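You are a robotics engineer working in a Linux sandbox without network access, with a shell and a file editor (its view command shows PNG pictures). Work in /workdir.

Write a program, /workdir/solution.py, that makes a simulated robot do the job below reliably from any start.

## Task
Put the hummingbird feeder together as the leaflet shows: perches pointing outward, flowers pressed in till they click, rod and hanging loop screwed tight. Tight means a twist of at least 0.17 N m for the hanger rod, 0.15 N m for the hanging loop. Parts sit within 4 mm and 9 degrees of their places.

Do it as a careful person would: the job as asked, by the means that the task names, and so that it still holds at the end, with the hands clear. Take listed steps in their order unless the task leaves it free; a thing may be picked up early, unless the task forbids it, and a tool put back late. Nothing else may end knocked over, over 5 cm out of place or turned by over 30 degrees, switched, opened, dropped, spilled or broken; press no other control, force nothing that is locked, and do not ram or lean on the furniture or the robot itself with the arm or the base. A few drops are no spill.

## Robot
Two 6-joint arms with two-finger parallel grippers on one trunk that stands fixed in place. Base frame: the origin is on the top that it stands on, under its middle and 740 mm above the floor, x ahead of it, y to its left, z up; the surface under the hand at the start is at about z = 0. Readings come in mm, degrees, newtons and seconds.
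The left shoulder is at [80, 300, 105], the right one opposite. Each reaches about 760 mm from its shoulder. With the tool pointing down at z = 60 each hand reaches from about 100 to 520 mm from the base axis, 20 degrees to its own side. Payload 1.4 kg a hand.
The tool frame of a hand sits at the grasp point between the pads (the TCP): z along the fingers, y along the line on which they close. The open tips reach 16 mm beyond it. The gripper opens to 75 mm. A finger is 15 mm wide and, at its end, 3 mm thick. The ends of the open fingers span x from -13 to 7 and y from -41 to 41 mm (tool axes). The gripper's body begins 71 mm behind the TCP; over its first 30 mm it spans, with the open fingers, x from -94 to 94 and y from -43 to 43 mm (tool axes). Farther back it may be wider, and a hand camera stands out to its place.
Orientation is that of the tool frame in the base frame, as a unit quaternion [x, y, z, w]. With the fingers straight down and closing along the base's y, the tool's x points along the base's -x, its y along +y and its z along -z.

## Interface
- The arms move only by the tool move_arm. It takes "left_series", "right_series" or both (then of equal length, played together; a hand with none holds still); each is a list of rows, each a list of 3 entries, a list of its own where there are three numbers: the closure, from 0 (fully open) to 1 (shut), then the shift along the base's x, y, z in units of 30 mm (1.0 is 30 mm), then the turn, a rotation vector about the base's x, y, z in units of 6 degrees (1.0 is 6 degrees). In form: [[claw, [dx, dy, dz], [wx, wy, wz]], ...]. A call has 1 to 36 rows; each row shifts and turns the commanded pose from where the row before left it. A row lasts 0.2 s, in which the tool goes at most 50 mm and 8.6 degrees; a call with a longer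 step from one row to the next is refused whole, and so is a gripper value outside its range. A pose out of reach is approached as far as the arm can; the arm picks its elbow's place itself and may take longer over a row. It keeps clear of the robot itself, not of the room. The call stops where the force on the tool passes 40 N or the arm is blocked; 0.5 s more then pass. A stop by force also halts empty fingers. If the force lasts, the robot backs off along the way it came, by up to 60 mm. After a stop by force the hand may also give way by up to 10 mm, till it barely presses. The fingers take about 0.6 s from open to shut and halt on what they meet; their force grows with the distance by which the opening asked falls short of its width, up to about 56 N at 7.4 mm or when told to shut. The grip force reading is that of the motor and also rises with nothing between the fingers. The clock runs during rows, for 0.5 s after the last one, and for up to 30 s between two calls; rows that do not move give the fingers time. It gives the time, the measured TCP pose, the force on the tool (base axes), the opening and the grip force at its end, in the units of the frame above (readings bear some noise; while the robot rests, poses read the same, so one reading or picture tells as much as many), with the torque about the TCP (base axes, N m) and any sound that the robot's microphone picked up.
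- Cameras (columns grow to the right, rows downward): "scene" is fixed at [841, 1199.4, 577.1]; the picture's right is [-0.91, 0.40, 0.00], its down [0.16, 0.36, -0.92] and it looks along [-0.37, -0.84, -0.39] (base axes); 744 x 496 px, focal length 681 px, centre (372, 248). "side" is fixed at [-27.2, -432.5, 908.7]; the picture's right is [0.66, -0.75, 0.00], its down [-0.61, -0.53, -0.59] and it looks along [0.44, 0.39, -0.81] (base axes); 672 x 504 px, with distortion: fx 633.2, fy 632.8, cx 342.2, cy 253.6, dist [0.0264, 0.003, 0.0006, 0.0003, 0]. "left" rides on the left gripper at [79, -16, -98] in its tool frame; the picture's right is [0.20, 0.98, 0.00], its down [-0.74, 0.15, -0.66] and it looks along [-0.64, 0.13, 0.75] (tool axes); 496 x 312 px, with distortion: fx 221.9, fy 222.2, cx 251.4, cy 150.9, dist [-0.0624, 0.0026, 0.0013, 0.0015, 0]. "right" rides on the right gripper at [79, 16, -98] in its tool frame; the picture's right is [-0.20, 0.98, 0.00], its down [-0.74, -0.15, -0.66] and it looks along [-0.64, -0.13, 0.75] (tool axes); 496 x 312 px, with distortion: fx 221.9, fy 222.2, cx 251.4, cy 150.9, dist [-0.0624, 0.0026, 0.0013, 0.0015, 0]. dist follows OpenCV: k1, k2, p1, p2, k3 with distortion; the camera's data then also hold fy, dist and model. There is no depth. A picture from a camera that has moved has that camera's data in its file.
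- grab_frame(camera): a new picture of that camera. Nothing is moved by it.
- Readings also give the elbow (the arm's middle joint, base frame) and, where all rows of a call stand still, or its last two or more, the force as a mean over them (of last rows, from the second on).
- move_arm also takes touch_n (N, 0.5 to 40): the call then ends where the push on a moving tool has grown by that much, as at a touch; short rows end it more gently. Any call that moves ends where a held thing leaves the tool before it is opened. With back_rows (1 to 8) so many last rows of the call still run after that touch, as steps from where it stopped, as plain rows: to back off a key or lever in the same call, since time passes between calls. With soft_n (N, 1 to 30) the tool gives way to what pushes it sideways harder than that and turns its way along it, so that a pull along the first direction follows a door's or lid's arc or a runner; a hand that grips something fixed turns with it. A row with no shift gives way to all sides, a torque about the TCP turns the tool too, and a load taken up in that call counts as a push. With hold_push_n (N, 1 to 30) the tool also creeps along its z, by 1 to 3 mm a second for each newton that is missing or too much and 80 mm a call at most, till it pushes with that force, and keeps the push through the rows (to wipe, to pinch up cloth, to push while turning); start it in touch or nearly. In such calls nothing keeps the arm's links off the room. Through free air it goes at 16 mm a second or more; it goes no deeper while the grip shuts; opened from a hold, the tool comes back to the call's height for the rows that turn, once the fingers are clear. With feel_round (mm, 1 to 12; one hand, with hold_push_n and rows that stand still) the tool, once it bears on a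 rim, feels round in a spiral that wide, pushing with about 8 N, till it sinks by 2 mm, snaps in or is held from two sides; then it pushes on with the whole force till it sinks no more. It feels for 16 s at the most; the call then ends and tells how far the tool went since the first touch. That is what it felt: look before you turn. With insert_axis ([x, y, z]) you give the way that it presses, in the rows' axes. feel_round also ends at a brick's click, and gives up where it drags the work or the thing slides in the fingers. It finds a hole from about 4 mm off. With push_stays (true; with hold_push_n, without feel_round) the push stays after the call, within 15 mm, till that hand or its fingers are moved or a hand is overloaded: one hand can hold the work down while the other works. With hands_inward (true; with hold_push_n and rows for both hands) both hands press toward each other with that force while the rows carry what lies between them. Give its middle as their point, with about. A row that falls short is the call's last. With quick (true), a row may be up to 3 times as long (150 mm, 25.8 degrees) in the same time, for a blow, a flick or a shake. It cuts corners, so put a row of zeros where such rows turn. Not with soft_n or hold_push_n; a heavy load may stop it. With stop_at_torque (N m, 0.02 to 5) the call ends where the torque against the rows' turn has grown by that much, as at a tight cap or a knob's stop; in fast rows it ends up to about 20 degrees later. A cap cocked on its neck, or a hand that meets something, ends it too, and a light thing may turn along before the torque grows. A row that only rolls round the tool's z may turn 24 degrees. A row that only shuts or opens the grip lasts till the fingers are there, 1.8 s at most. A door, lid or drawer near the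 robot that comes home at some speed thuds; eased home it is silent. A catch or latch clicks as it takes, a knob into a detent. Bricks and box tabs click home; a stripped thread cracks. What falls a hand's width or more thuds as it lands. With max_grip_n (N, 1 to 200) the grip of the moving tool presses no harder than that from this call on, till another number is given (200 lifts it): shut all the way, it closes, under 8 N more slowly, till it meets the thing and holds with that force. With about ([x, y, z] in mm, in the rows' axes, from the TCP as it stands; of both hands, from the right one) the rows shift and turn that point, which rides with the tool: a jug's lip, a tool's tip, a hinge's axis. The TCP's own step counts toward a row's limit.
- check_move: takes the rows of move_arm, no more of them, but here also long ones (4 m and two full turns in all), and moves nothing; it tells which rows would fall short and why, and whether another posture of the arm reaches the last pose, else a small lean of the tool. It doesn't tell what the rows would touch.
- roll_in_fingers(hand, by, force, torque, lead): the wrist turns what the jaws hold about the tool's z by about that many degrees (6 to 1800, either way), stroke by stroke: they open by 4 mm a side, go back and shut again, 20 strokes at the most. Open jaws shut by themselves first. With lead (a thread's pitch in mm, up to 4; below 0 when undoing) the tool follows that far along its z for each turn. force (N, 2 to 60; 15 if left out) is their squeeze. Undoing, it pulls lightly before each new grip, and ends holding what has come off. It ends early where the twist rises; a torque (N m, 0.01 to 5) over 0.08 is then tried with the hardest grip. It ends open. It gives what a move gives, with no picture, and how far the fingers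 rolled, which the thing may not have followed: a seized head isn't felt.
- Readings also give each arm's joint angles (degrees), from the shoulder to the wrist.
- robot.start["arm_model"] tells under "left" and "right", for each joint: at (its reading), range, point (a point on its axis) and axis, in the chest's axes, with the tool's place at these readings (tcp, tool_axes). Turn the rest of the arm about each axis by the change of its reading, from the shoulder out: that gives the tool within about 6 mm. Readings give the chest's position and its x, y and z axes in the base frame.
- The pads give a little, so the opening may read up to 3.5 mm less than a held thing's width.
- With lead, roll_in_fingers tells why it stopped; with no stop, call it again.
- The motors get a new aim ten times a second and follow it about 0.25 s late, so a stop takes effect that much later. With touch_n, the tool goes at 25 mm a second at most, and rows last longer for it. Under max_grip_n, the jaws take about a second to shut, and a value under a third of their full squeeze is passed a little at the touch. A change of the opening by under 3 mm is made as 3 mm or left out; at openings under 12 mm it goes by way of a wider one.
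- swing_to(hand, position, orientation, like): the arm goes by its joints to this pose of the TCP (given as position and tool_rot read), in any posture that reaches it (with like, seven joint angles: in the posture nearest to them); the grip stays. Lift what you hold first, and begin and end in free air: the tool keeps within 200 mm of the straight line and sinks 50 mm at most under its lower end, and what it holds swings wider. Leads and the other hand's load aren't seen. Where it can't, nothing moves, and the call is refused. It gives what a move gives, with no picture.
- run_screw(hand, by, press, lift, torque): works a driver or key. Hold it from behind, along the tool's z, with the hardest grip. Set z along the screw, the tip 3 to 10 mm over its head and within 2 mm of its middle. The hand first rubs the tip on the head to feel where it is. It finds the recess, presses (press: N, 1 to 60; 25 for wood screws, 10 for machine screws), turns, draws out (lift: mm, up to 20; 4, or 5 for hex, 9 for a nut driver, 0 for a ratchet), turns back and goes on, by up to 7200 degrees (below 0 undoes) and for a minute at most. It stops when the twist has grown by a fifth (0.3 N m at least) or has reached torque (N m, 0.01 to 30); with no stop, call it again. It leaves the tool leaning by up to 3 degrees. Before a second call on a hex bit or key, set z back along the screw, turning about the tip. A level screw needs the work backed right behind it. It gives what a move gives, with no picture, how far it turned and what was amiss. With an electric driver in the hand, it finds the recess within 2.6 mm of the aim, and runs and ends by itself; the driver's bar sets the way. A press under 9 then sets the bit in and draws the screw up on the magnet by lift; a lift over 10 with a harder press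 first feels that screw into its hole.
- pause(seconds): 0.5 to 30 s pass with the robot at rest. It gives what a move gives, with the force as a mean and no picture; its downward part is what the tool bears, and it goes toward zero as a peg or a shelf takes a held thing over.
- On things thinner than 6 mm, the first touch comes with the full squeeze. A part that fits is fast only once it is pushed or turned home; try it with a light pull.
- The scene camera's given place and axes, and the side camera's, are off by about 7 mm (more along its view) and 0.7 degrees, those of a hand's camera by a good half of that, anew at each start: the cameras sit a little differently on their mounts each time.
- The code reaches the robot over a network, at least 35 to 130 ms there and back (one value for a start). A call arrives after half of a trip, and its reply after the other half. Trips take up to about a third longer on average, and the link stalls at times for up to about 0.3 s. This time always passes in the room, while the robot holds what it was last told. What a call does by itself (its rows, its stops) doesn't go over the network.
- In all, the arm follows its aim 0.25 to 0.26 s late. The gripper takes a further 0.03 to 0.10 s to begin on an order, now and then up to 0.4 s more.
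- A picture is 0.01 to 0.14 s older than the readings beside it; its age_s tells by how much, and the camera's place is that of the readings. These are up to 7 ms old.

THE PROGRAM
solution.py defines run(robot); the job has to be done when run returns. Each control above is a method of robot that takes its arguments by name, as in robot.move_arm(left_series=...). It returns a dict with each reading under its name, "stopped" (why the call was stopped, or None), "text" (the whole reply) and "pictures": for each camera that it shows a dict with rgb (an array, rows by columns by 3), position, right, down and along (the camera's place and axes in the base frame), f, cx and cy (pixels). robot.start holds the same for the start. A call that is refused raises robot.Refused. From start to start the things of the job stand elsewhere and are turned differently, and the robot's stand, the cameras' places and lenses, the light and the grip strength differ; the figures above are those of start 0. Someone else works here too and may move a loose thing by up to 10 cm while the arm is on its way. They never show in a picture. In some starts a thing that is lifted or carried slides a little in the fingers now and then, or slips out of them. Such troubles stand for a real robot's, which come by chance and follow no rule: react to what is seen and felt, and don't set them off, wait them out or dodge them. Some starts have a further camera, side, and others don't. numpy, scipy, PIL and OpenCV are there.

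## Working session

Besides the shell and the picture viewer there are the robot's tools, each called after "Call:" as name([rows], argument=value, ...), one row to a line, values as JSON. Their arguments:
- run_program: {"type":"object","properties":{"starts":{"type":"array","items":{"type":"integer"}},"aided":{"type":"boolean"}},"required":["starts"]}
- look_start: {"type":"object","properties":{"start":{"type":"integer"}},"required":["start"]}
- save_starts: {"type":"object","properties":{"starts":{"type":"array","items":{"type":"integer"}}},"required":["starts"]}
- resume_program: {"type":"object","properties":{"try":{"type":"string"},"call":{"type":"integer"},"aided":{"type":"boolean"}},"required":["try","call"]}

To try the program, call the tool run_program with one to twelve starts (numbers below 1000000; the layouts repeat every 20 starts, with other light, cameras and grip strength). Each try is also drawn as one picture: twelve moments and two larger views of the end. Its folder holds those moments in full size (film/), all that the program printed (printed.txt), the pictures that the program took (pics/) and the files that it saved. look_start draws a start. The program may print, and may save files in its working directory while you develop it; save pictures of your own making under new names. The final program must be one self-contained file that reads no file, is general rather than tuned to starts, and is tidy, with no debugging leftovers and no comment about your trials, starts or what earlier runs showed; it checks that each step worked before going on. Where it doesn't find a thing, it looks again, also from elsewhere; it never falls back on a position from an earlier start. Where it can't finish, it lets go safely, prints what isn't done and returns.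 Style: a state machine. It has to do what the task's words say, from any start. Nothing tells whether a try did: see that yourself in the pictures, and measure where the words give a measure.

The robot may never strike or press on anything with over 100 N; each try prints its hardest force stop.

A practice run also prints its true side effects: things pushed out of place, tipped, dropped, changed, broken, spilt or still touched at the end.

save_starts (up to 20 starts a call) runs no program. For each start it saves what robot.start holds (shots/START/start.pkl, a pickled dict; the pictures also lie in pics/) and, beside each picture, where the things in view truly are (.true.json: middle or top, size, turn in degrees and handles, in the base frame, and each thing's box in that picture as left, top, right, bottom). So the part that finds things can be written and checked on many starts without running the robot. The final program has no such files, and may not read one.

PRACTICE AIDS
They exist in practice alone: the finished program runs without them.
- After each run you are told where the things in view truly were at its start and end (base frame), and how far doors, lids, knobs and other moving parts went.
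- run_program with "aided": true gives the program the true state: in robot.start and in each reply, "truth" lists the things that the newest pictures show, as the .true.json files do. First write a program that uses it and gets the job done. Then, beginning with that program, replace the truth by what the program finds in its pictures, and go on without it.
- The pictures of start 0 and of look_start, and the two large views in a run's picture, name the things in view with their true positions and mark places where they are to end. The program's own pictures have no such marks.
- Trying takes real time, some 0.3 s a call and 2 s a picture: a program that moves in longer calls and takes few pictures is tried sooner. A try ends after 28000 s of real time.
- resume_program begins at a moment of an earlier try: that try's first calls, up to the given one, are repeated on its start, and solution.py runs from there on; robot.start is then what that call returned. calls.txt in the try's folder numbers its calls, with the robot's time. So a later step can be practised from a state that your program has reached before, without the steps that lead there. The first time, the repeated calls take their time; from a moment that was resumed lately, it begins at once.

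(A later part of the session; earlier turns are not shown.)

```bash
cd /workdir && cat src/p90_job.py
```

```text
# ---------------------------------------------------------------- the job
WANTED = [(COVER, 1), (FLOWER, 4), (MOAT, 1), (ROD, 1), (LOOP, 1), (PERCH, 4)]   # the plainest colours first
WHOLE_TABLE = on_table(10, TABLE[10::10, 10::10]).reshape(-1, 3)
PATIENCE, MOST_STATES = 12, 500   # setbacks in a row without a part gained; states in all
TWIST = 0.28                      # N m, as the motors tell it, to which the threads are drawn up


class Job:
    """The state machine: each state does one step, checks it and returns the next state."""

    def __init__(self, robot):
        self.robot = robot
        self.arms = [Arm(robot, name) for name in SIDES]
        self.world = World(self.arms)
        self.world.things = [Thing(kind, np.eye(4)) for kind in (UNSEEN_PARTS, UNSEEN_ROD, UNSEEN_LEAFLET)]
        self.feeder = self.move = self.seat = self.stroke = None
        self.views, self.leads = [], []   # views that still show how things lie; spots worth a closer look
        self.calibrated = self.sited = self.astray = self.home = self.inspected = False
        self.rounds = self.searches = self.setbacks = self.tries = self.turned = 0

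    def run(self):
        state = self.begin
        for _ in range(MOST_STATES):
            try:
                state = state()
            except (Trouble, self.robot.Refused) as trouble:
                print(f"{state.__name__}: {trouble}")
                self.setbacks += 1
                state = self.recover
            if state is None or self.setbacks > PATIENCE:
                break
        self.stand_down()

    @property
    def step(self):
        return self.feeder.steps_left()[0]

    def decide(self):
        if self.feeder is None:
            return self.find_basin
        if not self.calibrated:
            return self.calibrate_arms
        if self.astray:
            return self.find_feeder_again
        if any(arm.load for arm in self.arms):
            return self.line_up if self.move.mounts else self.lay_down
        if any(len(self.world.all(kind)) < count for kind, count in WANTED):
            return self.search
        if not self.sited:
            return self.choose_site
        if not self.feeder.steps_left():
            return None if self.inspected else self.inspect
        return self.choose_part if self.feeder.free_seats(self.step) else self.take_thread

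    # ------------------------------------------------------------ looking
    def look_from(self, arm, postures):
        self.world.park(self.world.other(arm))
        views = []
        for q in postures:
            self.world.go(arm, q)
            views.append(self.world.look(arm))
        return views

    def survey(self, spots, count):
        """Views down on some spots of the table, by each arm that is near enough."""
        self.rounds += 1
        views = []
        for arm in self.arms:
            near = spots[np.linalg.norm(spots[:, :2] - arm.foot, axis=1) < 660]
            if len(near):
                self.world.park(self.world.other(arm))
                views += self.look_from(arm, lookouts(self.world, arm, near, count, self.rounds))
        return views

    def close_looks(self, point, count, arm=None, near=190, far=270):
        """Views of a point from different sides."""
        self.rounds += 1
        arm = arm or min(self.arms, key=lambda arm: norm(point[:2] - arm.foot) + 1000 * bool(arm.load))
        self.world.park(self.world.other(arm))
        Q = vantages(self.world, arm, point, near, far, seed=self.rounds)
        Q = Q if len(Q) > 10 else vantages(self.world, arm, point, near, far + 200, 3000, seed=self.rounds)
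        return self.look_from(arm, handy(arm, Q, point, count) if len(Q) else [])

    def begin(self):
        for arm in self.arms:
            arm.resync()
            arm.grip(WIDEST)
        return self.decide

    def find_basin(self):
        self.views += self.survey(WHOLE_TABLE, 6)
        for arm in self.arms:
            own = [view for view in self.views if view.arm is arm]
            arm.white = np.median([view.own_white() for view in own], 0) if own else None
            for view in own:
                view.balance(arm.white)
        T = find_basin(self.views, BASIN.mesh)
        if T is None:
            raise Trouble("the basin is not in sight")
        self.feeder = Feeder(self.world, self.world.add(BASIN, T, []))
        return self.decide

    def calibrate_arms(self):
        """Looks at the basin from all round and learns from that where hands and cameras truly are."""
        basin = self.feeder.basin
        self.rounds += 1
        for arm in reversed(self.arms):
            self.world.park(self.world.other(arm))
            Q = vantages(self.world, arm, basin.centre, 200, 340, 2000, 30, seed=self.rounds)
            self.views += self.look_from(arm, varied(Q, arm.q, 8) if len(Q) else [])
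        fingers = {arm: fit_fingers(arm, self.views) for arm in self.arms}
        for _ in range(2):
            seen = [(view, sight_basin(view, BASIN.mesh, basin.T)) for view in self.views]
            sightings = [Sighting(view, basin, found) for view, found in seen if found.score > 0.55 and found.seen > 150]
            if min(sum(s.arm is arm for s in sightings) for arm in self.arms) < 5 or np.median(calibrate(self.arms, sightings, fingers)) > 4:
                self.world.drop(BASIN)
                self.feeder, self.views = None, []
                raise Trouble("the views of the basin do not agree")
            for view in self.views:
                self.world.frame(view)
        self.calibrated = True
        self.world.explain(self.views)
        return self.take_stock

    def take_stock(self):
        """Finds in the views what has not been found yet."""
        world, self.leads = self.world, []
        for kind, probes, turns in FURNISHINGS:
            if not world.all(kind):
                score, T = find_furnishing(self.views, kind, probes, turns)
                if score > 0.2:
                    views = best_views(self.views, apply(T, kind.centre * (1, 1, 0.3)), 8)
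                    world.add(kind, fit(views, kind.mesh, T, spread((6, 6, 0.01), (0.01, 0.01, 3))).T, self.views)
        for kind, count in WANTED:
            doubtful = find_parts(world, self.views, kind, count - len(world.all(kind)))
            self.leads += doubtful[:count - len(world.all(kind))]
        for unseen, found in ((UNSEEN_LEAFLET, world.all(LEAFLET)), (UNSEEN_ROD, world.all(ROD)), (UNSEEN_PARTS, self.decide() != self.search)):
            if found:
                world.drop(unseen)
        return self.decide

    def search(self):
        """Looks again for missing parts: closely where they may be, and now and then over the whole table."""
        self.searches += 1
        self.setbacks += self.searches > 3
        if self.leads and self.searches % 3:
            views = [view for spot in self.leads for view in self.close_looks(np.r_[spot[:2], 10], 3)]
        else:
            views = self.survey(WHOLE_TABLE, 6)
        self.world.explain(views)
        self.views += views
        return self.take_stock

    def lose(self, thing, spot):
        """Forgets a part that is not where it was taken to be, so that it is looked for round a spot."""
        self.views, self.leads, self.searches = [], [spot], 0
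        if thing is self.feeder.basin:
            self.astray = True
        else:
            self.world.things.remove(thing)

    def find_feeder_again(self):
        feeder, middle = self.feeder, self.feeder.basin.centre
        self.searches += 1
        views = self.close_looks(middle, 3, None, 300, 380) if self.searches % 3 else self.survey(WHOLE_TABLE, 4)
        T = find_basin(views, feeder.mesh(), heading(feeder.T[:3, 0]))
        if T is None:
            raise Trouble("the feeder is not in sight")
        feeder.move_to(T)
        self.astray = not feeder.sight(best_views(views, feeder.basin.centre, 3))
        self.sited &= norm(feeder.basin.centre - middle) < 20 or len(feeder.parts(ROD)) > 0
        return self.decide

    # ------------------------------------------------------------ choosing
    def layouts(self, thing):
        """Ways to put a thing down, as poses and prices; the better sort first."""
        if thing is self.feeder.basin:
            yield basin_sites(self.world, thing, self.feeder.parts())
            return
        if thing.kind is self.step.kind:
            yield or_dropped(*handy_layouts(self.world, thing, self.feeder.goals(self.step), self.step.rise))
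        yield or_dropped(*turned_layouts(self.world, thing))

    def plan_laying(self, thing):
        moves = (plan_move(self.world, thing, *layouts, firm=False) for layouts in self.layouts(thing))
        return next((move for move in moves if move.cost < np.inf), Move())

    def choose_site(self):
        """The feeder is built where both hands reach all of it."""
        self.move = self.plan_laying(self.feeder.basin)
        self.sited = self.move.cost == np.inf or gap(self.move.goal, self.feeder.T)[0] < 1
        return self.decide if self.sited else self.approach

    def choose_part(self):
        """Takes the handiest part for the step; if none can go straight on, one is laid better, or what is in its way."""
        world, step = self.world, self.step
        loose = self.feeder.loose(step.kind)
        self.move = handiest(plan_move(world, thing, self.feeder.goals(step), rise=step.rise) for thing in loose)
        self.move.mounts, self.tries = self.move.cost < np.inf, 0
        if not self.move.mounts:
            self.move = handiest(map(self.plan_laying, loose))
        if self.move.cost == np.inf:
            near = [thing for kind, _ in WANTED for thing in self.feeder.loose(kind)
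                    if any(0 < norm(thing.centre - part.centre) < kind.size + 60 for part in loose)]
            self.move = handiest(map(self.plan_laying, near))
        if self.move.cost == np.inf:
            self.lose(loose[0], loose[0].centre)
            raise Trouble(f"there is no way to take the {step.kind.name}")
        return self.approach

    # ------------------------------------------------------------ taking
    def sight_part(self, thing, views):
        """Corrects the pose of a thing that lies on the table; gives it up for lost if it is not there."""
        if thing is self.feeder.basin:
            there = self.feeder.sight(views)
        else:
            found = refit(views, thing, thing.T, self.world.meshes_near(thing.centre, thing.kind.size + 20, [thing]))
            there = found.score > 0.62
            thing.T = found.T if there else thing.T
        if not there:
            self.lose(thing, thing.centre)
            raise Trouble(f"the {thing.kind.name} is not as it was seen")

    def approach(self):
        world, move = self.world, self.move
        arm, thing, before = move.arm, move.thing, move.thing.T
        Q = arm.reach(np.array([moved(thing.T @ move.tool, height * UP) for height in (65, 50, LIFT)]))
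        q = Q[np.argmax(room_in_joints(Q) > 2)]
        wide = world.clearance(arm, q[None], hand_balls(arm.side, WIDEST), other=False)[0] > 10
        world.park(world.other(arm))
        arm.grip(WIDEST if wide else move.grip.width + SLACK)
        self.views = self.look_from(arm, [q])
        self.sight_part(thing, self.views)
        same = (np.array(gap(before @ move.tool, thing.T @ move.tool)) < (4, 8)).all()
        return self.grasp if same and taking_costs(world, arm, thing, move.grip, move.tool[None])[0] < np.inf else self.decide

    def grasp(self):
        world, move = self.world, self.move
        arm, thing, grip = move.arm, move.thing, move.grip
        arm.grip(grip.width + SLACK)
        arm.line(moved(thing.T @ move.tool, 20 * UP))
        self.sight_part(thing, [world.look(arm)] + self.views)
        self.views, T = [], thing.T @ move.tool
        tip = apply(inv(move.tool), grip.spot)
        arm.line(T, 4)
        if apply(arm.pose, tip)[2] > apply(T, tip)[2] + 1.2:
            arm.nod(tip, apply(T, tip)[2])
        arm.grip(0, grip.squeeze)
        if not fits(arm.width, grip.width):
            raise Trouble(f"the fingers did not close on the {thing.kind.name} as they should")
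        hold = inv(arm.pose) @ thing.T
        arm.load, arm.hold = thing, shift(y=-apply(hold, grip.spot)[1]) @ hold
        arm.line(moved(T, LIFT * UP), 5, push=np.r_[0, 0, BASIN_WEIGHT * (thing.kind is BASIN), 0, 0, 0])
        self.sight_load(arm, world.look(arm))
        return self.decide

    def sight_load(self, arm, view):
        """Checks that a hand still holds its load, and measures how."""
        if not fits(arm.width, self.move.grip.width):
            raise Trouble(f"the {arm.load.kind.name} has slipped in the fingers")
        found = fit_held(view, arm, self.world.meshes_near(arm.pose[:3, 3], 80, [arm.load]))
        if found.score > 0.5:
            arm.hold = inv(arm.pose) @ found.T
        return found.score > 0.5

    # ------------------------------------------------------------ putting down
    def let_go(self, arm, width, rise):
        """Opens the fingers as wide as there is room for, and takes them straight up."""
        thing, arm.load = arm.load, None
        if arm.push.any():
            arm.press(0)
        roomy = [w for w in (width + 24, width + 16) if self.world.clearance(arm, arm.q[None], hand_balls(arm.side, w), [thing], False)[0] > 1.5]
        arm.grip(min((roomy + [width + 8])[0], WIDEST))
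        arm.line(moved(arm.pose, rise * UP), 5)

    def lay_down(self):
        world, move = self.world, self.move
        arm, thing = move.arm, move.thing
        for goals, prices in self.layouts(thing):
            k = cheapest_end(world, arm, thing, goals @ inv(arm.hold), prices, move.grip, LIFT)[1]
            if k is not None:
                break
        else:
            raise Trouble(f"there is no place for the {thing.kind.name}")
        self.sight_load(arm, self.look_from(arm, [moved(goals[k], LIFT * UP) @ inv(arm.hold)])[0])
        arm.line(goals[k] @ inv(arm.hold), 4, free=False)
        lowest = apply(arm.hold, thing.kind.mesh.V[apply(arm.pose @ arm.hold, thing.kind.mesh.V)[:, 2].argmin()])
        arm.nod(lowest, apply(goals[k], thing.kind.mesh.V)[:, 2].min() - 1.5)
        thing.T = arm.pose @ arm.hold
        self.let_go(arm, move.grip.width, LIFT)
        if thing is self.feeder.basin:
            self.feeder.move_to(levelled(thing.T))
            self.sited, self.astray = True, not self.feeder.sight(self.close_looks(thing.centre, 2, arm))
        else:
            self.setbacks += 1
            self.lose(thing, thing.centre)
        return self.decide

    # ------------------------------------------------------------ putting together
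    def goal(self, above=0.0):
        return moved(self.feeder.parts(self.step.carrier)[0].T @ self.seat, above * UP)

    def height(self, arm):
        """How far the part in a hand is above its seat."""
        return (arm.pose @ arm.hold - self.goal())[2, 3]

    def measure(self, arm, doubt):
        """One picture tells both how the part is held and where its socket is, so the arm's own errors drop out."""
        view = self.world.look(arm)
        load = arm.load.kind.mesh.at(arm.pose @ arm.hold)
        if not self.feeder.sight([view], load, doubt):
            self.lose(self.feeder.basin, self.feeder.basin.centre)
            raise Trouble("the feeder is not where it was")
        if self.step.carrier is COVER:
            self.feeder.sight_cover([view], load)
        if not self.sight_load(arm, view):
            self.move.mounts = False
            raise Trouble(f"the {arm.load.kind.name} is not seen well in the fingers")

    def line_up(self):
        step, arm = self.step, self.move.arm
        tools = self.feeder.goals(step) @ inv(arm.hold)
        prices = np.array([gap(T, arm.pose)[1] / 200 for T in tools])
        k = cheapest_end(self.world, arm, arm.load, tools, prices, self.move.grip, step.rise)[1]
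        self.tries += 1
        if k is None or self.tries > 4:
            self.move.mounts = False
            return self.lay_down
        self.seat = self.feeder.seats(step)[k]
        self.world.park(self.world.other(arm))
        self.world.go(arm, moved(tools[k], step.rise * UP))
        self.measure(arm, 4)
        return self.enter if gap(tools[k], self.goal() @ inv(arm.hold))[1] < 6 else self.line_up

    def enter(self):
        """Sets the part's end into the mouth of its socket."""
        step, arm = self.step, self.move.arm
        for _ in range(3):
            arm.hover(self.goal(step.touch) @ inv(arm.hold), arm.hold[:3, 3], step.lead + 3.5)
            self.measure(arm, 1.5)
            if norm(arm.miss(arm.hold[:3, 3], self.goal(step.touch)[:3, 3])) < 0.9:
                break
        arm.nod(arm.hold[:3, 3], self.goal(step.touch - 7)[2, 3])
        for radius in (4, 7):
            if self.height(arm) > step.touch - 3.5:
                arm.stir(radius, 6)
        if self.height(arm) > step.touch - 3.5:
            raise Trouble(f"the {step.kind.name} did not go in")
        return self.push_home

    def push_home(self):
        step, arm = self.step, self.move.arm
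        arm.heard = ""
        arm.line(moved(arm.pose, -self.height(arm) * UP), 2.5, free=False)
        arm.press(3)
        for force in (8, 14, 20, 26) if step.kind is FLOWER else ():
            if "snap" not in arm.heard:
                arm.press(force, 4)
        for radius in (4, 7):
            if self.height(arm) > 2.5 and "snap" not in arm.heard:
                arm.stir(radius, 8)
        if self.height(arm) > 3.5 and "snap" not in arm.heard:
            raise Trouble(f"the {step.kind.name} did not go home")
        thing, carrier = arm.load, self.feeder.parts(step.carrier)[0]
        self.feeder.attach(thing, carrier.place @ self.seat)
        self.let_go(arm, self.move.grip.width, step.rise)
        return self.check_part

    def misplaced(self, thing, views):
        """Whether some views show that a mounted part does not sit in its place."""
        found = fit(views, thing.kind.mesh, thing.T, spread(2, 5), self.feeder.mesh([thing]).at(self.feeder.T))
        tilt = gap(found.T, thing.T)[1] if thing.kind is PERCH else angle_between(found.T[:3, 2], UP) / DEG
        return found.score < 0.55 or norm(apply(found.T, thing.kind.centre) - thing.centre) > 3.5 or tilt > 8

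    def confirm(self, thing, arm=None):
        """Looks closely at a mounted part that seemed amiss; if it is, it counts as loose again."""
        views = self.close_looks(thing.centre, 3, arm)
        if not self.feeder.sight(views) or self.misplaced(thing, views):
            self.lose(thing, thing.centre)
            raise Trouble(f"the {thing.kind.name} does not sit in its place")

    def check_part(self):
        arm, thing = self.move.arm, self.move.thing
        views = [self.world.look(arm)]
        if not self.feeder.sight(views) or self.misplaced(thing, views):
            self.confirm(thing, arm)
        print(f"{thing.kind.name} {len(self.feeder.parts(thing.kind))} is on")
        self.setbacks = self.turned = 0
        return self.decide

    # ------------------------------------------------------------ screwing
    def hub(self):
        return apply(self.feeder.T, (0, 0, self.step.thread.height))

    def facing(self):
        """The heading of the part that is being screwed on, if it is a flat one."""
        return heading(self.feeder.parts(LOOP)[0].T[:3, 0]) if self.step.kind is LOOP else None

    def take_thread(self):
        """Brings an open hand round the part, where it has a long stroke before it."""
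        world, thread, facing = self.world, self.step.thread, self.facing()
        strokes = plan_strokes(world, self.hub(), thread.depth, thread.opening)
        if not strokes:
            raise Trouble(f"no hand can turn the {self.step.kind.name}")
        self.stroke = max(strokes, key=lambda stroke: min(stroke.room(facing if self.home else None), 170 * DEG)
                          + stroke.tool[2, 2] * -0.8 + 0.2 * (stroke.arm is self.move.arm))
        arm, start = self.stroke.arm, self.stroke.start(facing)
        world.park(world.other(arm))
        arm.grip(thread.opening)
        if not self.feeder.sight(self.look_from(arm, [self.stroke.at(self.hub(), start)[0] @ shift(z=-35)])):
            self.lose(self.feeder.basin, self.feeder.basin.centre)
            raise Trouble("the feeder is not where it was")
        arm.line(self.stroke.at(self.hub(), start)[0], 5)
        return self.tighten if self.home else self.screw

    def swing(self, to, down=0.0, **how):
        """Leads the hand round the feeder's axis to a heading."""
        stroke = self.stroke
        headings = np.linspace(stroke.now(), to, int(abs(to - stroke.now()) / (7.5 * DEG)) + 2)[1:]
        stroke.arm.follow(stroke.arm.reach(stroke.at(self.hub() - down * UP, headings)), **how)

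    def note_turn(self, facing):
        """Books where the part that is being screwed on has got to."""
        step = self.step
        sunk = step.thread.travel if self.home else min(self.turned, step.thread.travel)
        self.feeder.attach(self.feeder.parts(step.kind)[0], pose(rz(facing - heading(self.feeder.T[:3, 0])), step.seats[0][:3, 3] - sunk * UP))

    def screw(self):
        """One stroke; it ends early where the thread comes home."""
        kind, thread, stroke, arm = self.step.kind, self.step.thread, self.stroke, self.stroke.arm
        arm.grip(0, thread.squeeze)
        if arm.width < thread.width - 3:
            raise Trouble(f"the fingers missed the {kind.name}")
        start, self.home = stroke.now(), arm.width > thread.width + 4
        if not self.home:
            try:
                self.swing(stroke.last, 0.4, free=False, stop_at_torque=0.12)
            except Trouble as trouble:
                if "torque" not in str(trouble):
                    raise
                self.home = True
        self.turned += (start - stroke.now()) / (2 * np.pi)
        self.note_turn(stroke.now())
        if self.turned > 2 * thread.travel + 4:
            raise Trouble(f"the {kind.name} does not come home")
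        arm.grip(thread.opening)
        if not self.home:
            self.swing(stroke.start(self.facing()))
        view = self.world.look(arm)
        self.feeder.sight([view], doubt=1.5)
        if self.home and kind is LOOP:
            loop = self.feeder.parts(LOOP)[0]
            fits = [fit([view], LOOP.mesh, loop.T @ pose(rz(turn * DEG)), spread(1, (1, 1, 15)), reach=4) for turn in (0, 20, 40)]
            self.note_turn(heading(max(fits, key=lambda found: found.score).T[:3, 0]))
        if self.home and stroke.room(self.facing()) < 45 * DEG:
            self.back_off(arm)
            return self.take_thread
        return self.tighten if self.home else self.screw

    def tighten(self):
        """Presses the feeder down so that it stays, and draws the thread up by feel."""
        thread, stroke, arm = self.step.thread, self.stroke, self.stroke.arm
        thing, start = self.feeder.parts(self.step.kind)[0], min(stroke.start(self.facing()), stroke.first - 6 * DEG)
        self.swing(start + 8 * DEG, still=0)
        self.swing(start)
        idle, twist = arm.felt[5], 0.0
        arm.grip(0)
        for turn in np.arange(4, 45, 4) * DEG:
            self.swing(start - turn, push=np.r_[0, 0, -9, 0, 0, 0], free=False)
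            twist = max(twist, arm.felt[5] - idle)
            if twist >= TWIST:
                break
        arm.press(0)
        self.home = twist > 0.12
        self.note_turn(stroke.now())
        arm.grip(thread.opening)
        self.back_off(arm)
        if twist < 0.8 * TWIST:
            raise Trouble(f"the {thing.kind.name} is not tight yet")
        print(f"{thing.kind.name} is tight, at about {twist:.2f} N m")
        thing.tight, self.home, self.setbacks = True, False, 0
        return self.decide

    def inspect(self):
        """A last look at the small parts, which a hand might have brushed out of their places."""
        views = self.close_looks(apply(self.feeder.T, (0, 0, 50)), 3, None, 280, 360)
        self.feeder.sight(views)
        for thing in self.feeder.parts(PERCH) + self.feeder.parts(FLOWER):
            if self.misplaced(thing, views):
                self.confirm(thing)
        self.inspected = True
        return self.decide

    # ------------------------------------------------------------ when something has gone wrong
    def back_off(self, arm):
        """Takes a hand away from whatever it is close to."""
        T, balls = arm.pose, arm.balls()
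        if self.world.clearance(arm, arm.q[None], balls, other=False)[0] < 12:
            directions = [UP] if arm.load else [UP, -T[:3, 2]]
            paths = [arm.reach(np.array([moved(T, far * way) for far in range(5, 51, 5)])) for way in directions]
            paths = [path[np.minimum.accumulate(room_in_joints(path)) > -2] for path in paths]
            paths = [path for path in paths if len(path)]
            if paths:
                arm.follow(max(paths, key=lambda path: self.world.clearance(arm, path, balls, other=False).sum()))

    def recover(self):
        for arm in self.arms:
            arm.press(-arm.push[2] if arm.load is not None and arm.load.kind is BASIN else 0)
            if arm.load and arm.width < self.move.grip.width / 2:
                thing, arm.load = arm.load, None
                self.lose(thing, arm.pose[:3, 3])
                arm.press(0)
            if not arm.load and arm.closure == 1:
                arm.grip(min(arm.width + SLACK, WIDEST))
            self.back_off(arm)
            arm.resync()
        return self.decide

    def stand_down(self):
        """Lets go safely, takes the hands clear and tells what is not done."""
        for action in [self.lay_down] * any(arm.load for arm in self.arms) + [self.recover] * bool(self.setbacks) + [
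                lambda arm=arm: self.world.park(arm) for arm in self.arms]:
            try:
                action()
            except (Trouble, self.robot.Refused) as trouble:
                print(f"standing down: {trouble}")
        left = self.feeder.steps_left() if self.feeder else STEPS
        print("not done: " + ", ".join(step.kind.name for step in left) if left else "the feeder is together")


def run(robot):
    Job(robot).run()
```

```bash
cd /workdir && cat src/p00_head.py src/p10_mesh.py src/p15_parts.py | cut -c1-260
```

```text
"""Assembles the hummingbird feeder with two soft arms and their hand cameras."""
import copy
import itertools

import cv2
import numpy as np
from scipy.optimize import least_squares
from scipy.spatial.transform import Rotation

cv2.setNumThreads(1)

# ---------------------------------------------------------------- rigid motions
DEG = np.pi / 180
X_AXIS, Y_AXIS, UP = np.eye(3)
DOWNWARD = np.diag([-1.0, 1.0, -1.0])


def rx(a):
    c, s = np.cos(a), np.sin(a)
    return np.array([[1, 0, 0], [0, c, -s], [0, s, c]])


def ry(a):
    c, s = np.cos(a), np.sin(a)
    return np.array([[c, 0, s], [0, 1, 0], [-s, 0, c]])


def rz(a):
    c, s = np.cos(a), np.sin(a)
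    return np.array([[c, -s, 0], [s, c, 0], [0, 0, 1]])


def rotation(vector):
    return cv2.Rodrigues(np.asarray(vector, float))[0]


def rotvec(R):
    return Rotation.from_matrix(R).as_rotvec()


def pose(R=None, p=(0, 0, 0)):
    T = np.eye(4)
    if R is not None:
        T[:3, :3] = R
    T[:3, 3] = p
    return T


def shift(x=0.0, y=0.0, z=0.0):
    return pose(None, (x, y, z))


def inv(T):
    return pose(T[:3, :3].T, -T[:3, :3].T @ T[:3, 3])


def apply(T, points):
    return np.asarray(points, float) @ T[:3, :3].T + T[:3, 3]


def moved(T, by):
    return pose(T[:3, :3], T[:3, 3] + by)


def turned(T, R, about):
    return pose(R @ T[:3, :3], about + R @ (T[:3, 3] - about))


def norm(v):
    return float(np.linalg.norm(v))


def unit(v):
    v = np.asarray(v, float)
    return v / (np.linalg.norm(v, axis=-1, keepdims=True) + 1e-12)


def angle_between(a, b):
    return float(np.arccos(np.clip(unit(a) @ unit(b), -1, 1)))


def align(a, b):
    """The least rotation that takes direction a to direction b."""
    axis = np.cross(a, b)
    if norm(axis) < 1e-9:
        axis = np.cross(a, (0.3, 0.5, 0.8))
    return rotation(unit(axis) * angle_between(a, b))


def gap(A, B):
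    """Distance (mm) and angle (degrees) between two poses."""
    cosine = (np.trace(A[:3, :3].T @ B[:3, :3]) - 1) / 2
    return norm(A[:3, 3] - B[:3, 3]), float(np.arccos(np.clip(cosine, -1, 1)) / DEG)


def blend(A, B, t):
    R = rotation(t * rotvec(B[:3, :3] @ A[:3, :3].T)) @ A[:3, :3]
    return pose(R, A[:3, 3] + t * (B[:3, 3] - A[:3, 3]))


def wrap(a, period=2 * np.pi):
    return (a + period / 2) % period - period / 2


def heading(v):
    return float(np.arctan2(v[1], v[0]))


def sigmoid(x):
    return 1 / (1 + np.exp(-np.clip(x, -30, 30)))


# ---------------------------------------------------------------- meshes
GREEN, RED, YELLOW, ORANGE, BRASS, COPPER, BLACK, WOOD, PAPER, HOLE, FINGER, NOTHING = range(12)


class Mesh:
    """Closed triangle surfaces with a material for each face."""

    def __init__(self, V, F, material):
        self.V, self.F, self.material = V, F, material
        self.N = unit(np.cross(V[F[:, 1]] - V[F[:, 0]], V[F[:, 2]] - V[F[:, 0]]))
        self._edges = None

    def __add__(self, other):
        return Mesh(np.vstack([self.V, other.V]), np.vstack([self.F, other.F + len(self.V)]),
                    np.concatenate([self.material, other.material]))

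    def at(self, T):
        return Mesh(apply(T, self.V), self.F, self.material)

    def edges(self):
        """Vertex pairs, the two faces of each, and whether it is sharp and convex."""
        if self._edges is None:
            half = np.vstack([self.F[:, [0, 1]], self.F[:, [1, 2]], self.F[:, [2, 0]]])
            face = np.tile(np.arange(len(self.F)), 3)
            order = np.argsort(half.min(1) * len(self.V) + half.max(1), kind="stable")
            E, f1, f2 = half[order[::2]], face[order[::2]], face[order[1::2]]
            bend = (self.N[f1] * self.N[f2]).sum(1)
            convex = (np.cross(self.N[f1], self.N[f2]) * (self.V[E[:, 1]] - self.V[E[:, 0]])).sum(1) > 0
            keep = bend < 0.99999
            self._edges = E[keep], f1[keep], f2[keep], bend[keep] < 0.75, convex[keep]
        return self._edges


def union(meshes):
    return sum(meshes[1:], meshes[0])


def loft(rings, material, closed=False):
    """The solid through rings of equally many points that run anticlockwise, lowest first."""
    n, m = len(rings[0]), len(rings)
    i, j = np.arange(n), (np.arange(n) + 1) % n
    V, F = list(rings), []
    for k in range(m if closed else m - 1):
        a, b = k * n, (k + 1) % m * n
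        F += [np.c_[a + i, a + j, b + j], np.c_[a + i, b + j, b + i]]
    if not closed:
        V += [rings[0].mean(0)[None], rings[-1].mean(0)[None]]
        F += [np.c_[j, i, 0 * i + m * n], np.c_[(m - 1) * n + i, (m - 1) * n + j, 0 * i + m * n + 1]]
    F = np.vstack(F)
    return Mesh(np.vstack(V), F, np.full(len(F), material))


def circle(r, z, n=24):
    a = np.arange(n) * 2 * np.pi / n
    r = r * (1 + (np.pi / n) ** 2 / 3)
    return np.c_[r * np.cos(a), r * np.sin(a), np.full(n, float(z))]


def square(side, z, n=24):
    ring = circle(1, z, n)
    ring[:, :2] *= side / 2 / np.abs(ring[:, :2]).max(1, keepdims=True)
    return ring


def rect(x0, x1, y0, y1, z):
    return np.array([[x0, y0, z], [x1, y0, z], [x1, y1, z], [x0, y1, z]], float)


def box(x0, x1, y0, y1, z0, z1, material):
    return loft([rect(x0, x1, y0, y1, z0), rect(x0, x1, y0, y1, z1)], material)


def lathe(profile, material, n=24, closed=False):
    return loft([circle(r, z, n) for r, z in profile], material, closed)


def fourfold(mesh):
    return union([mesh.at(pose(rz(k * np.pi / 2))) for k in range(4)])


def cast(V, F, rays):
    """Face and depth at which rays from the origin meet a mesh; face -1 where they miss."""
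    A, B, C = V[F[:, 0]], V[F[:, 1]], V[F[:, 2]]
    planes = np.stack([np.cross(B, C), np.cross(C, A), np.cross(A, B)])
    volume = (planes[0] * A).sum(1)
    flat = V[:, :2] / np.maximum(V[:, 2:], 1.0)
    near = (flat[F].max(1) >= rays[:, :2].min(0)) & (flat[F].min(1) <= rays[:, :2].max(0))
    front = np.flatnonzero((volume < -1e-6) & near.all(1))
    if not len(front):
        return np.full(len(rays), -1), np.full(len(rays), np.inf)
    planes = (planes[:, front] / volume[front, None]).astype(np.float32)
    a, b, c = (rays.astype(np.float32) @ p.T for p in planes)
    nearness = (a + b + c) * (np.minimum(np.minimum(a, b), c) >= -1e-7)
    best = nearness.argmax(1)
    nearness = nearness[np.arange(len(rays)), best]
    return np.where(nearness > 0, front[best], -1), 1 / np.maximum(nearness, 1e-9)


# ---------------------------------------------------------------- the parts (mm, each standing on z = 0)
SOCKET_R, SOCKET_Z, PORT_R, RIM_Z = 86.1, 25.9, 50.1, 34.1


def make_basin():
    bowl = lathe([(56, 0), (64, 7.4), (71.1, 29), (71.1, RIM_Z), (63.3, RIM_Z), (63.5, 7.8)], GREEN, 40)
    socket = [rect(SOCKET_R - 4.3, SOCKET_R + 4.3, -4.3, 4.3, z) for z in (SOCKET_Z, 10)]
    lug = loft([rect(64, 94.7, -8.85, 8.85, z) for z in (8, SOCKET_Z)] + socket, GREEN)
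    return bowl + fourfold(lug) + box(-7, 7, -7, 7, 2, 51.6, GREEN) + lathe([(2.85, 50), (2.85, 66.5), (2, 67.3)], BRASS, 12)


def make_cover():
    rings = [circle(74.5, 0, 40), circle(74.5, 5.7, 40), circle(16.8, 5.7, 40), circle(16.8, 19.4, 40), square(14.7, 19.4, 40), square(14.7, 0, 40)]
    return loft(rings, RED, True) + fourfold(lathe([(4.8, 5.2), (4.8, 5.73)], HOLE, 12).at(shift(PORT_R)))


def make_flower():
    a = np.arange(40) * 9 * DEG
    off = wrap(a, 72 * DEG)
    r = 8.26 * np.cos(off) + np.sqrt(8.0 ** 2 - (8.26 * np.sin(off)) ** 2)
    petals = loft([np.c_[r * np.cos(a), r * np.sin(a), 0 * a + z] for z in (11.9, 20.3)], YELLOW)
    return petals + lathe([(2.8, 0), (4, 3.5), (4, 13)], YELLOW, 12) + lathe([(5.7, 19), (5.7, 20.7)], ORANGE, 12)


def make_perch():
    peg = loft([rect(-s, s, -s, s, z) for s, z in ((2.7, 0), (4.0, 3.2), (4.0, 18))], BLACK)
    arm = lathe([(2.85, 0), (2.85, 32)], BLACK, 10).at(pose(ry(np.pi / 2), (0, 0, 25.9)))
    bar = lathe([(2.85, -21), (2.85, 21)], BLACK, 10).at(pose(rx(np.pi / 2), (32, 0, 25.9)))
    return peg + box(-6.55, 6.55, -6.65, 6.65, 17.3, 30.5, BLACK) + arm + bar


def make_moat():
    return lathe([(22.7, 0), (24.7, 1.8), (24.7, 19.6), (21.7, 19.6), (21.9, 3.5), (7.1, 3.5), (7.1, 19.5), (3.1, 19.5), (3.1, 0)], COPPER, 28, True)


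def make_rod():
    return lathe([(12.1, 0), (12.1, 14.4), (3.75, 20.8), (3.75, 71.6), (8.85, 71.6), (8.85, 74.7), (2.75, 74.7), (2.75, 106.2)], BRASS, 16)


def make_loop():
    a = np.arange(8) * np.pi / 4
    ring = lathe(list(zip(13.65 + 2.55 * np.cos(a), 2.55 * np.sin(a))), BRASS, 16, True).at(pose(rx(np.pi / 2), (0, 0, 32.4)))
    return lathe([(3.1, 10), (3.1, 0), (9.85, 0), (9.85, 13.6), (3.4, 19.8)], BRASS, 16) + ring
```

```bash
cd /workdir && cat src/p20_view.py
```

```text
# ---------------------------------------------------------------- pictures
class View:
    """A picture, the pose T of its camera, and what stands in front of the things looked for."""

    def __init__(self, picture, T=None, blockers=None):
        self.rgb = np.asarray(picture["rgb"]).astype(np.float32)
        self.height, self.width = self.rgb.shape[:2]
        self.focal = np.array([picture["f"], picture.get("fy", picture["f"])], float)
        self.centre = np.array([picture["cx"], picture["cy"]], float) - 0.5
        self.dist = np.asarray(picture.get("dist", np.zeros(5)), float)
        self.T = stated_pose(picture) if T is None else T
        self.blockers = blockers
        self.white = None
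        self.clear = np.ones((self.height, self.width), np.float32)   # 0 where the robot is in the way
        self.known = np.zeros_like(self.clear)                        # 1 where a thing that has been found shows
        self._maps = {}

    def pixels(self, P):
        """Pixels of points that are given in the camera's frame."""
        x, y = (P[:, :2] / np.maximum(P[:, 2:], 1.0)).T
        k1, k2, p1, p2, k3 = self.dist
        r2 = np.minimum(x * x + y * y, 3.0)
        k = 1 + r2 * (k1 + r2 * (k2 + r2 * k3))
        return np.c_[x * k + 2 * p1 * x * y + p2 * (r2 + 2 * x * x),
                     y * k + 2 * p2 * x * y + p1 * (r2 + 2 * y * y)] * self.focal + self.centre

    def project(self, points):
        return self.pixels(apply(inv(self.T), np.atleast_2d(points)))

    def rays(self, pixels):
        """Directions in the camera's frame, with a depth of one."""
        pixels = np.atleast_2d(pixels)
        rays = np.c_[(pixels - self.centre) / self.focal, np.ones(len(pixels))]
        for _ in range(8):
            rays[:, :2] += (pixels - self.pixels(rays)) / self.focal
        return rays

    def on_level(self, pixels, z):
        """Where the rays through pixels meet the level plane at height z."""
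        d = self.rays(pixels) @ self.T[:3, :3].T
        return self.T[:3, 3] + d * ((z - self.T[2, 3]) / np.minimum(d[:, 2], -1e-3))[:, None]

    def inside(self, pixels, border=0):
        return ((pixels >= border) & (pixels <= np.array([self.width, self.height]) - 1 - border)).all(-1)

    def silhouette(self, mesh):
        """The pixels that a mesh covers."""
        P = apply(inv(self.T), mesh.V)
        mask = np.zeros((self.height, self.width), np.uint8)
        facing = (mesh.N * (mesh.V[mesh.F[:, 0]] - self.T[:3, 3])).sum(1) < 0
        for corners in np.round(self.pixels(P) * 16).astype(np.int32)[mesh.F[facing & (P[mesh.F, 2] > 10).all(1)]]:
            cv2.fillConvexPoly(mask, corners, 1, cv2.LINE_8, 4)
        return mask

    def hide(self, balls):
        """Marks what the gripper and some balls cover as not seen."""
        mask = cv2.dilate(self.silhouette(self.blockers.at(self.T)), np.ones((11, 11), np.uint8))
        P = apply(inv(self.T), balls[:, :3])
        for centre, depth, radius in zip(self.pixels(P), P[:, 2], balls[:, 3]):
            if depth > 1.5 * radius:
                cv2.circle(mask, centre.astype(int).tolist(), int(1.2 * radius * self.focal[0] / depth + 4), 1, -1)
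        self.clear = 1 - mask.astype(np.float32)

    def explain(self, mesh):
        """Marks the pixels that a mesh accounts for."""
        mask = cv2.dilate(self.silhouette(mesh), np.ones((5, 5), np.uint8)).astype(np.float32)
        self.known = np.maximum(self.known, mask * self.chance(WOOD) if mesh.material[0] == WOOD else mask)

    def news(self, material):
        return self.chance(material) * (1 - self.known)

    def worth(self, point):
        """How good a look this view has of a point; 0 if it doesn't see it."""
        P = apply(inv(self.T), point)
        pixel = self.pixels(P[None])
        if P[2] < 0.55 * norm(P) or not self.inside(pixel, 4)[0]:
            return 0.0
        around = pixel + np.array([[0, 0], [1, 0], [-1, 0], [0, 1], [0, -1]]) * 14 * self.focal / P[2]
        return float((sample(self.clear, around[None])[0] * self.inside(around)).mean() ** 2 * 200 / max(norm(P), 120))

    def log_tones(self):
        r, g, b = cv2.split(np.log(cv2.GaussianBlur(self.rgb, (0, 0), 0.6) + 8))
        return np.dstack([(r + g + b) / 3, r - g, g - b])

    def own_white(self):
        """The tones of the table, going by this picture alone."""
        tones = self.log_tones()[::4, ::4].reshape(-1, 3)
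        plain = (np.abs(tones[:, 1]) < 0.22) & (np.abs(tones[:, 2]) < 0.3) & (tones[:, 0] > np.percentile(tones[:, 0], 80) - 0.7)
        return np.median(tones[plain] if plain.sum() > 50 else tones, 0)

    def balance(self, white):
        self.white, self._maps = white, {}

    def tones(self):
        """Log lightness, redness and yellowness of each pixel, measured from the table's."""
        if "tones" not in self._maps:
            self._maps["tones"] = cv2.split(self.log_tones() - (self.own_white() if self.white is None else self.white).astype(np.float32))
        return self._maps["tones"]

    def chance(self, material):
        """How much each pixel looks like a material, from 0 to 1."""
        if material not in self._maps:
            self._maps[material] = colour_chance(material, *self.tones()).astype(np.float32)
        return self._maps[material]


def stated_pose(picture):
    u, _, v = np.linalg.svd(np.stack([picture["right"], picture["down"], picture["along"]], 1))
    return pose(u @ v, picture["position"])


def colour_chance(material, light, red, yellow):
    if material == GREEN:
        return sigmoid((-red - 0.22) / 0.05)
    if material == RED:
        return sigmoid((red - 0.45) / 0.08) * sigmoid((0.3 * red - yellow) / 0.06)
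    if material == YELLOW:
        return sigmoid((yellow - 0.42) / 0.08) * sigmoid((0.08 + 0.16 * yellow - red) / 0.04)
    if material == BRASS:
        return sigmoid((yellow + 0.5 * red - 0.42) / 0.08) * sigmoid((0.8 * yellow - red) / 0.06)
    if material in (COPPER, ORANGE):
        return sigmoid((red - 0.26) / 0.05) * sigmoid((red - 0.45 * yellow) / 0.05)
    if material in (BLACK, FINGER):
        return sigmoid((-light - 0.6) / 0.12) * sigmoid((0.3 - np.hypot(red + 0.08, yellow + 0.1)) / 0.05)
    if material == WOOD:
        return sigmoid((yellow - 0.08) / 0.025) * sigmoid((0.45 - yellow) / 0.05) * sigmoid((0.25 - np.abs(red)) / 0.04)
    if material == PAPER:
        return sigmoid((light - 0.12) / 0.1) * sigmoid((0.06 - yellow) / 0.025)
    return np.full_like(light, 0.5)


def sample(image, pixels):
    pixels = pixels.astype(np.float32)
    return cv2.remap(image, pixels[..., 0], pixels[..., 1], cv2.INTER_LINEAR, borderMode=cv2.BORDER_REPLICATE)


# ---------------------------------------------------------------- fitting models to edges
class Outline:
    """Points on the edges of a posed mesh that a view can see, with what lies on either side."""

    def __init__(self, view, mesh, T, others=None, most=260):
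        C = inv(view.T) @ T
        V = apply(C, mesh.V)
        E, f1, f2, sharp, convex = mesh.edges()
        facing = ((mesh.N @ C[:3, :3].T) * V[mesh.F[:, 0]]).sum(1) < 0
        a, b = V[E[:, 0]], V[E[:, 1]]
        shown = np.where(facing[f1] == facing[f2], sharp & facing[f1], convex)
        shown = np.flatnonzero(shown & (np.minimum(a[:, 2], b[:, 2]) > 15))
        pa, pb = view.pixels(a[shown]), view.pixels(b[shown])
        length = np.linalg.norm(pb - pa, axis=1) * (view.inside(pa, -40) | view.inside(pb, -40))
        ends = np.cumsum(length)
        total = ends[-1] if len(ends) else 0.0
        self.spacing = max(1.5, total / most)
        along = np.arange(self.spacing / 2, total, self.spacing)
        k = np.searchsorted(ends, along)
        t = (1 - (ends[k] - along) / length[k])[:, None]
        self.edge, self.t = E[shown[k]], t
        P = a[shown[k]] * (1 - t) + b[shown[k]] * t
        self.pixel = view.pixels(P)
        tangent = unit(view.pixels(P + 0.3 * unit(b[shown[k]] - a[shown[k]])) - self.pixel)
        self.normal = np.c_[tangent[:, 1], -tangent[:, 0]]
        self.point = apply(inv(C), P)
        self.inner = self.outer = np.zeros(len(P), int)
        self.all = len(P)
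        if not len(P):
            return
        F, material, N = mesh.F, mesh.material, mesh.N @ C[:3, :3].T
        for extra in (None if others is None else others.at(inv(view.T)), view.blockers):
            if extra is not None:
                F, V = np.vstack([F, extra.F + len(V)]), np.vstack([V, extra.V])
                material, N = np.concatenate([material, extra.material]), np.vstack([N, extra.N])
        ray = P / P[:, 2:]
        aside = np.c_[1.3 * self.normal / view.focal, np.zeros(len(P))]
        face, depth = (v.reshape(3, -1) for v in cast(V, F, np.vstack([ray, ray - aside, ray + aside])))
        flip = depth[2] < depth[1]
        self.normal[flip] *= -1
        near, far = np.where(flip, face[2], face[1]), np.where(flip, face[1], face[2])
        material = np.append(material, NOTHING)
        self.inner, self.outer = material[near], material[far]
        step = np.abs(depth[1] - depth[2]) > 0.03 * P[:, 2]
        distinct = (self.inner != self.outer) | step | ((N[near] * N[far]).sum(1) < 0.85)
        own = ((near >= 0) & (near < len(mesh.F))) | ((far >= 0) & (far < len(mesh.F)) & (self.inner != FINGER))
        self.keep((depth[0] > P[:, 2] - 0.8) & (near >= 0) & own & distinct & view.inside(self.pixel, 2))

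    def keep(self, which):
        for name in ("edge", "t", "pixel", "normal", "point", "inner", "outer"):
            setattr(self, name, getattr(self, name)[which])

    def border(self):
        """Which points part two materials that differ in colour."""
        alike = np.isin(self.inner, (BLACK, FINGER)) & np.isin(self.outer, (BLACK, FINGER))
        return (self.inner != self.outer) & ~alike


def edge_candidates(view, outline, reach):
    """Offsets along each normal at which the picture has an edge, and how well each one suits."""
    steps = np.arange(-reach - 3, reach + 3.01, 0.5)
    line = outline.pixel[:, None] + steps[None, :, None] * outline.normal[:, None]
    beside = outline.normal[:, None, ::-1] * [1, -1]
    colour = (sample(view.rgb, line - beside) + sample(view.rgb, line) + sample(view.rgb, line + beside)) / 3
    shiny = (outline.inner == BRASS) & outline.border()
    grey = colour[shiny].mean(2, keepdims=True)
    colour[shiny] = (colour[shiny] + 8) / (grey + 8) * (0.35 * grey + 0.65 * grey.mean(1, keepdims=True))
    slope = np.linalg.norm(colour[:, 8:-4] + colour[:, 7:-5] - colour[:, 5:-7] - colour[:, 4:-8], axis=2) / 2
    lightness = np.minimum(colour[:, 9:-3].mean(2), colour[:, 3:-9].mean(2))
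    before, middle, after = slope[:, :-2], slope[:, 1:-1], slope[:, 2:]
    peak = (middle > before) & (middle >= after)
    offset = steps[7:-7] + 0.25 * np.clip((after - before) / (2 * middle - before - after + 1e-6), -1, 1)
    strength = (middle / (5 + 0.12 * lightness[:, 1:-1])) ** 2
    suits = np.zeros_like(middle)
    border = outline.border()
    for inner, outer in set(zip(outline.inner, outline.outer)):
        rows = (outline.inner == inner) & (outline.outer == outer)
        mine = sample(view.chance(outer if inner == HOLE else inner), line[rows])
        low, high = (mine[:, 2:-12] + mine[:, 4:-10]) / 2, (mine[:, 12:-2] + mine[:, 10:-4]) / 2
        if inner == HOLE:
            suits[rows] = 0.8 * high
        elif outer == HOLE:
            suits[rows] = 0.8 * low
        elif border[rows][0]:
            suits[rows] = low * (1 - high) + 0.08 * low + 0.01
        else:
            suits[rows] = 0.4 * low * high
    return offset, peak * suits * strength / (1 + strength) * view.inside(line[:, 7:-7], 1)


def pixel_jacobian(view, T, outline, pivot):
    """Offsets of the outline's points along their normals, and their change with a small motion."""
    world = apply(T, outline.point)
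    P = apply(inv(view.T), world)
    n = outline.normal * view.focal
    along = np.c_[n, -(n * P[:, :2]).sum(1) / P[:, 2]] / P[:, 2:] @ view.T[:3, :3].T
    offset = ((view.pixels(P) - outline.pixel) * outline.normal).sum(1)
    return offset, np.c_[along, np.cross(world - pivot, along)]


def match(candidates, offset, blur):
    """Each point's distance to the edge that it most likely belongs to, and its weight."""
    where, suits = candidates
    miss = where - offset[:, None]
    weight = suits * np.exp(-0.5 * (miss / blur) ** 2)
    sharp = weight ** 2
    return (sharp * miss).sum(1) / (sharp.sum(1) + 1e-12), weight.sum(1) / (weight.sum(1) + 0.15)


def spread(shift_mm, turn_deg, axes=None):
    """The information matrix of a pose that is known to these tolerances along the given axes."""
    info = np.diag(1 / np.r_[np.broadcast_to(shift_mm, 3), np.broadcast_to(turn_deg, 3) * DEG] ** 2)
    frame = np.kron(np.eye(2), np.eye(3) if axes is None else axes)
    return frame @ info @ frame.T


def difference(T, prior, centre):
    return np.r_[apply(T, centre) - apply(prior, centre), rotvec(T[:3, :3] @ prior[:3, :3].T)]


class Fit:
    """A fitted pose T, with how well the pictures bear out the model's border (score, a share) and inner edges (detail)."""

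    def __init__(self, T, score=0.0, detail=0.0, seen=0.0, info=None):
        self.T, self.score, self.detail, self.seen, self.info = T, score, detail, seen, info


def fit(views, mesh, T, info, others=None, reach=8, prior=None, centre=None, most=260):
    """Moves a mesh from pose T until its edges lie on those of the pictures, which may look a little swollen or shrunk."""
    prior = T if prior is None else prior
    centre = (mesh.V.min(0) + mesh.V.max(0)) / 2 if centre is None else centre
    swell = 0.0
    for span in [r for r in (16, 8, 4) if r <= reach] + [2.5]:
        outlines = [(v, o) for v in views for o in [Outline(v, mesh, T, others, most)] if len(o.point)]
        if not outlines:
            return Fit(T)
        found = [edge_candidates(v, o, span) for v, o in outlines]
        for blur in np.geomspace(span * 0.55, max(span * 0.22, 0.6), 5):
            pivot = apply(T, centre)
            H, g = np.pad(info, (0, 1)), np.r_[-info @ difference(T, prior, centre), -swell / 0.25 ** 2]
            H[6, 6] = 1 / 0.25 ** 2
            good, count = np.zeros(2), 0.0
            for (view, outline), candidates in zip(outlines, found):
                offset, J = pixel_jacobian(view, T, outline, pivot)
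                border = outline.border()
                J = np.c_[J, outline.outer == NOTHING]
                miss, weight = match(candidates, offset + swell * J[:, 6], blur)
                inner = outline.outer == outline.inner
                inner |= np.isin(outline.inner, (HOLE, ORANGE)) | np.isin(outline.outer, (HOLE, ORANGE))
                good += outline.spacing * np.array([(weight[border] > 0.5).sum(), (weight[inner] - 0.2).sum()])
                count += outline.spacing * border.sum()
                weight = weight * min(outline.spacing / 4, 1) / (0.7 * blur) ** 2
                H += J.T @ (J * weight[:, None])
                g += J.T @ (weight * miss)
            step = np.linalg.solve(H, g)
            T, swell = moved(turned(T, rotation(step[3:6]), pivot), step[:3]), swell + step[6]
    return Fit(T, *good / max(count, 1), count, H[:6, :6] - np.outer(H[6, :6], H[6, :6]) / H[6, 6])


def best_shift(view, mesh, T, reach, others=None):
    """Slides a mesh across the picture to where its colours agree best with it."""
    outline = Outline(view, mesh, T, others, 200)
    outline.keep(outline.border() & (outline.inner != HOLE))
    if len(outline.point) < 8:
        return T
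    stride = max(1.5, reach / 14)
    steps = np.arange(-reach, reach + 0.1, stride)
    shifts = np.stack(np.meshgrid(steps, steps), -1).reshape(-1, 1, 2)
    score = -0.08 * len(outline.point) * (shifts[:, 0] ** 2).sum(1) / reach ** 2
    for material in set(outline.inner):
        rows = outline.inner == material
        at, across = outline.pixel[rows] + shifts, max(1.8, 0.8 * stride) * outline.normal[rows]
        score += (sample(view.chance(material), at - across) - sample(view.chance(material), at + across)).sum(1)
    middle = outline.pixel.mean(0)
    before, after = view.rays([middle, middle + shifts[score.argmax(), 0]]) @ view.T[:3, :3].T
    return turned(T, align(before, after), view.T[:3, 3])
```

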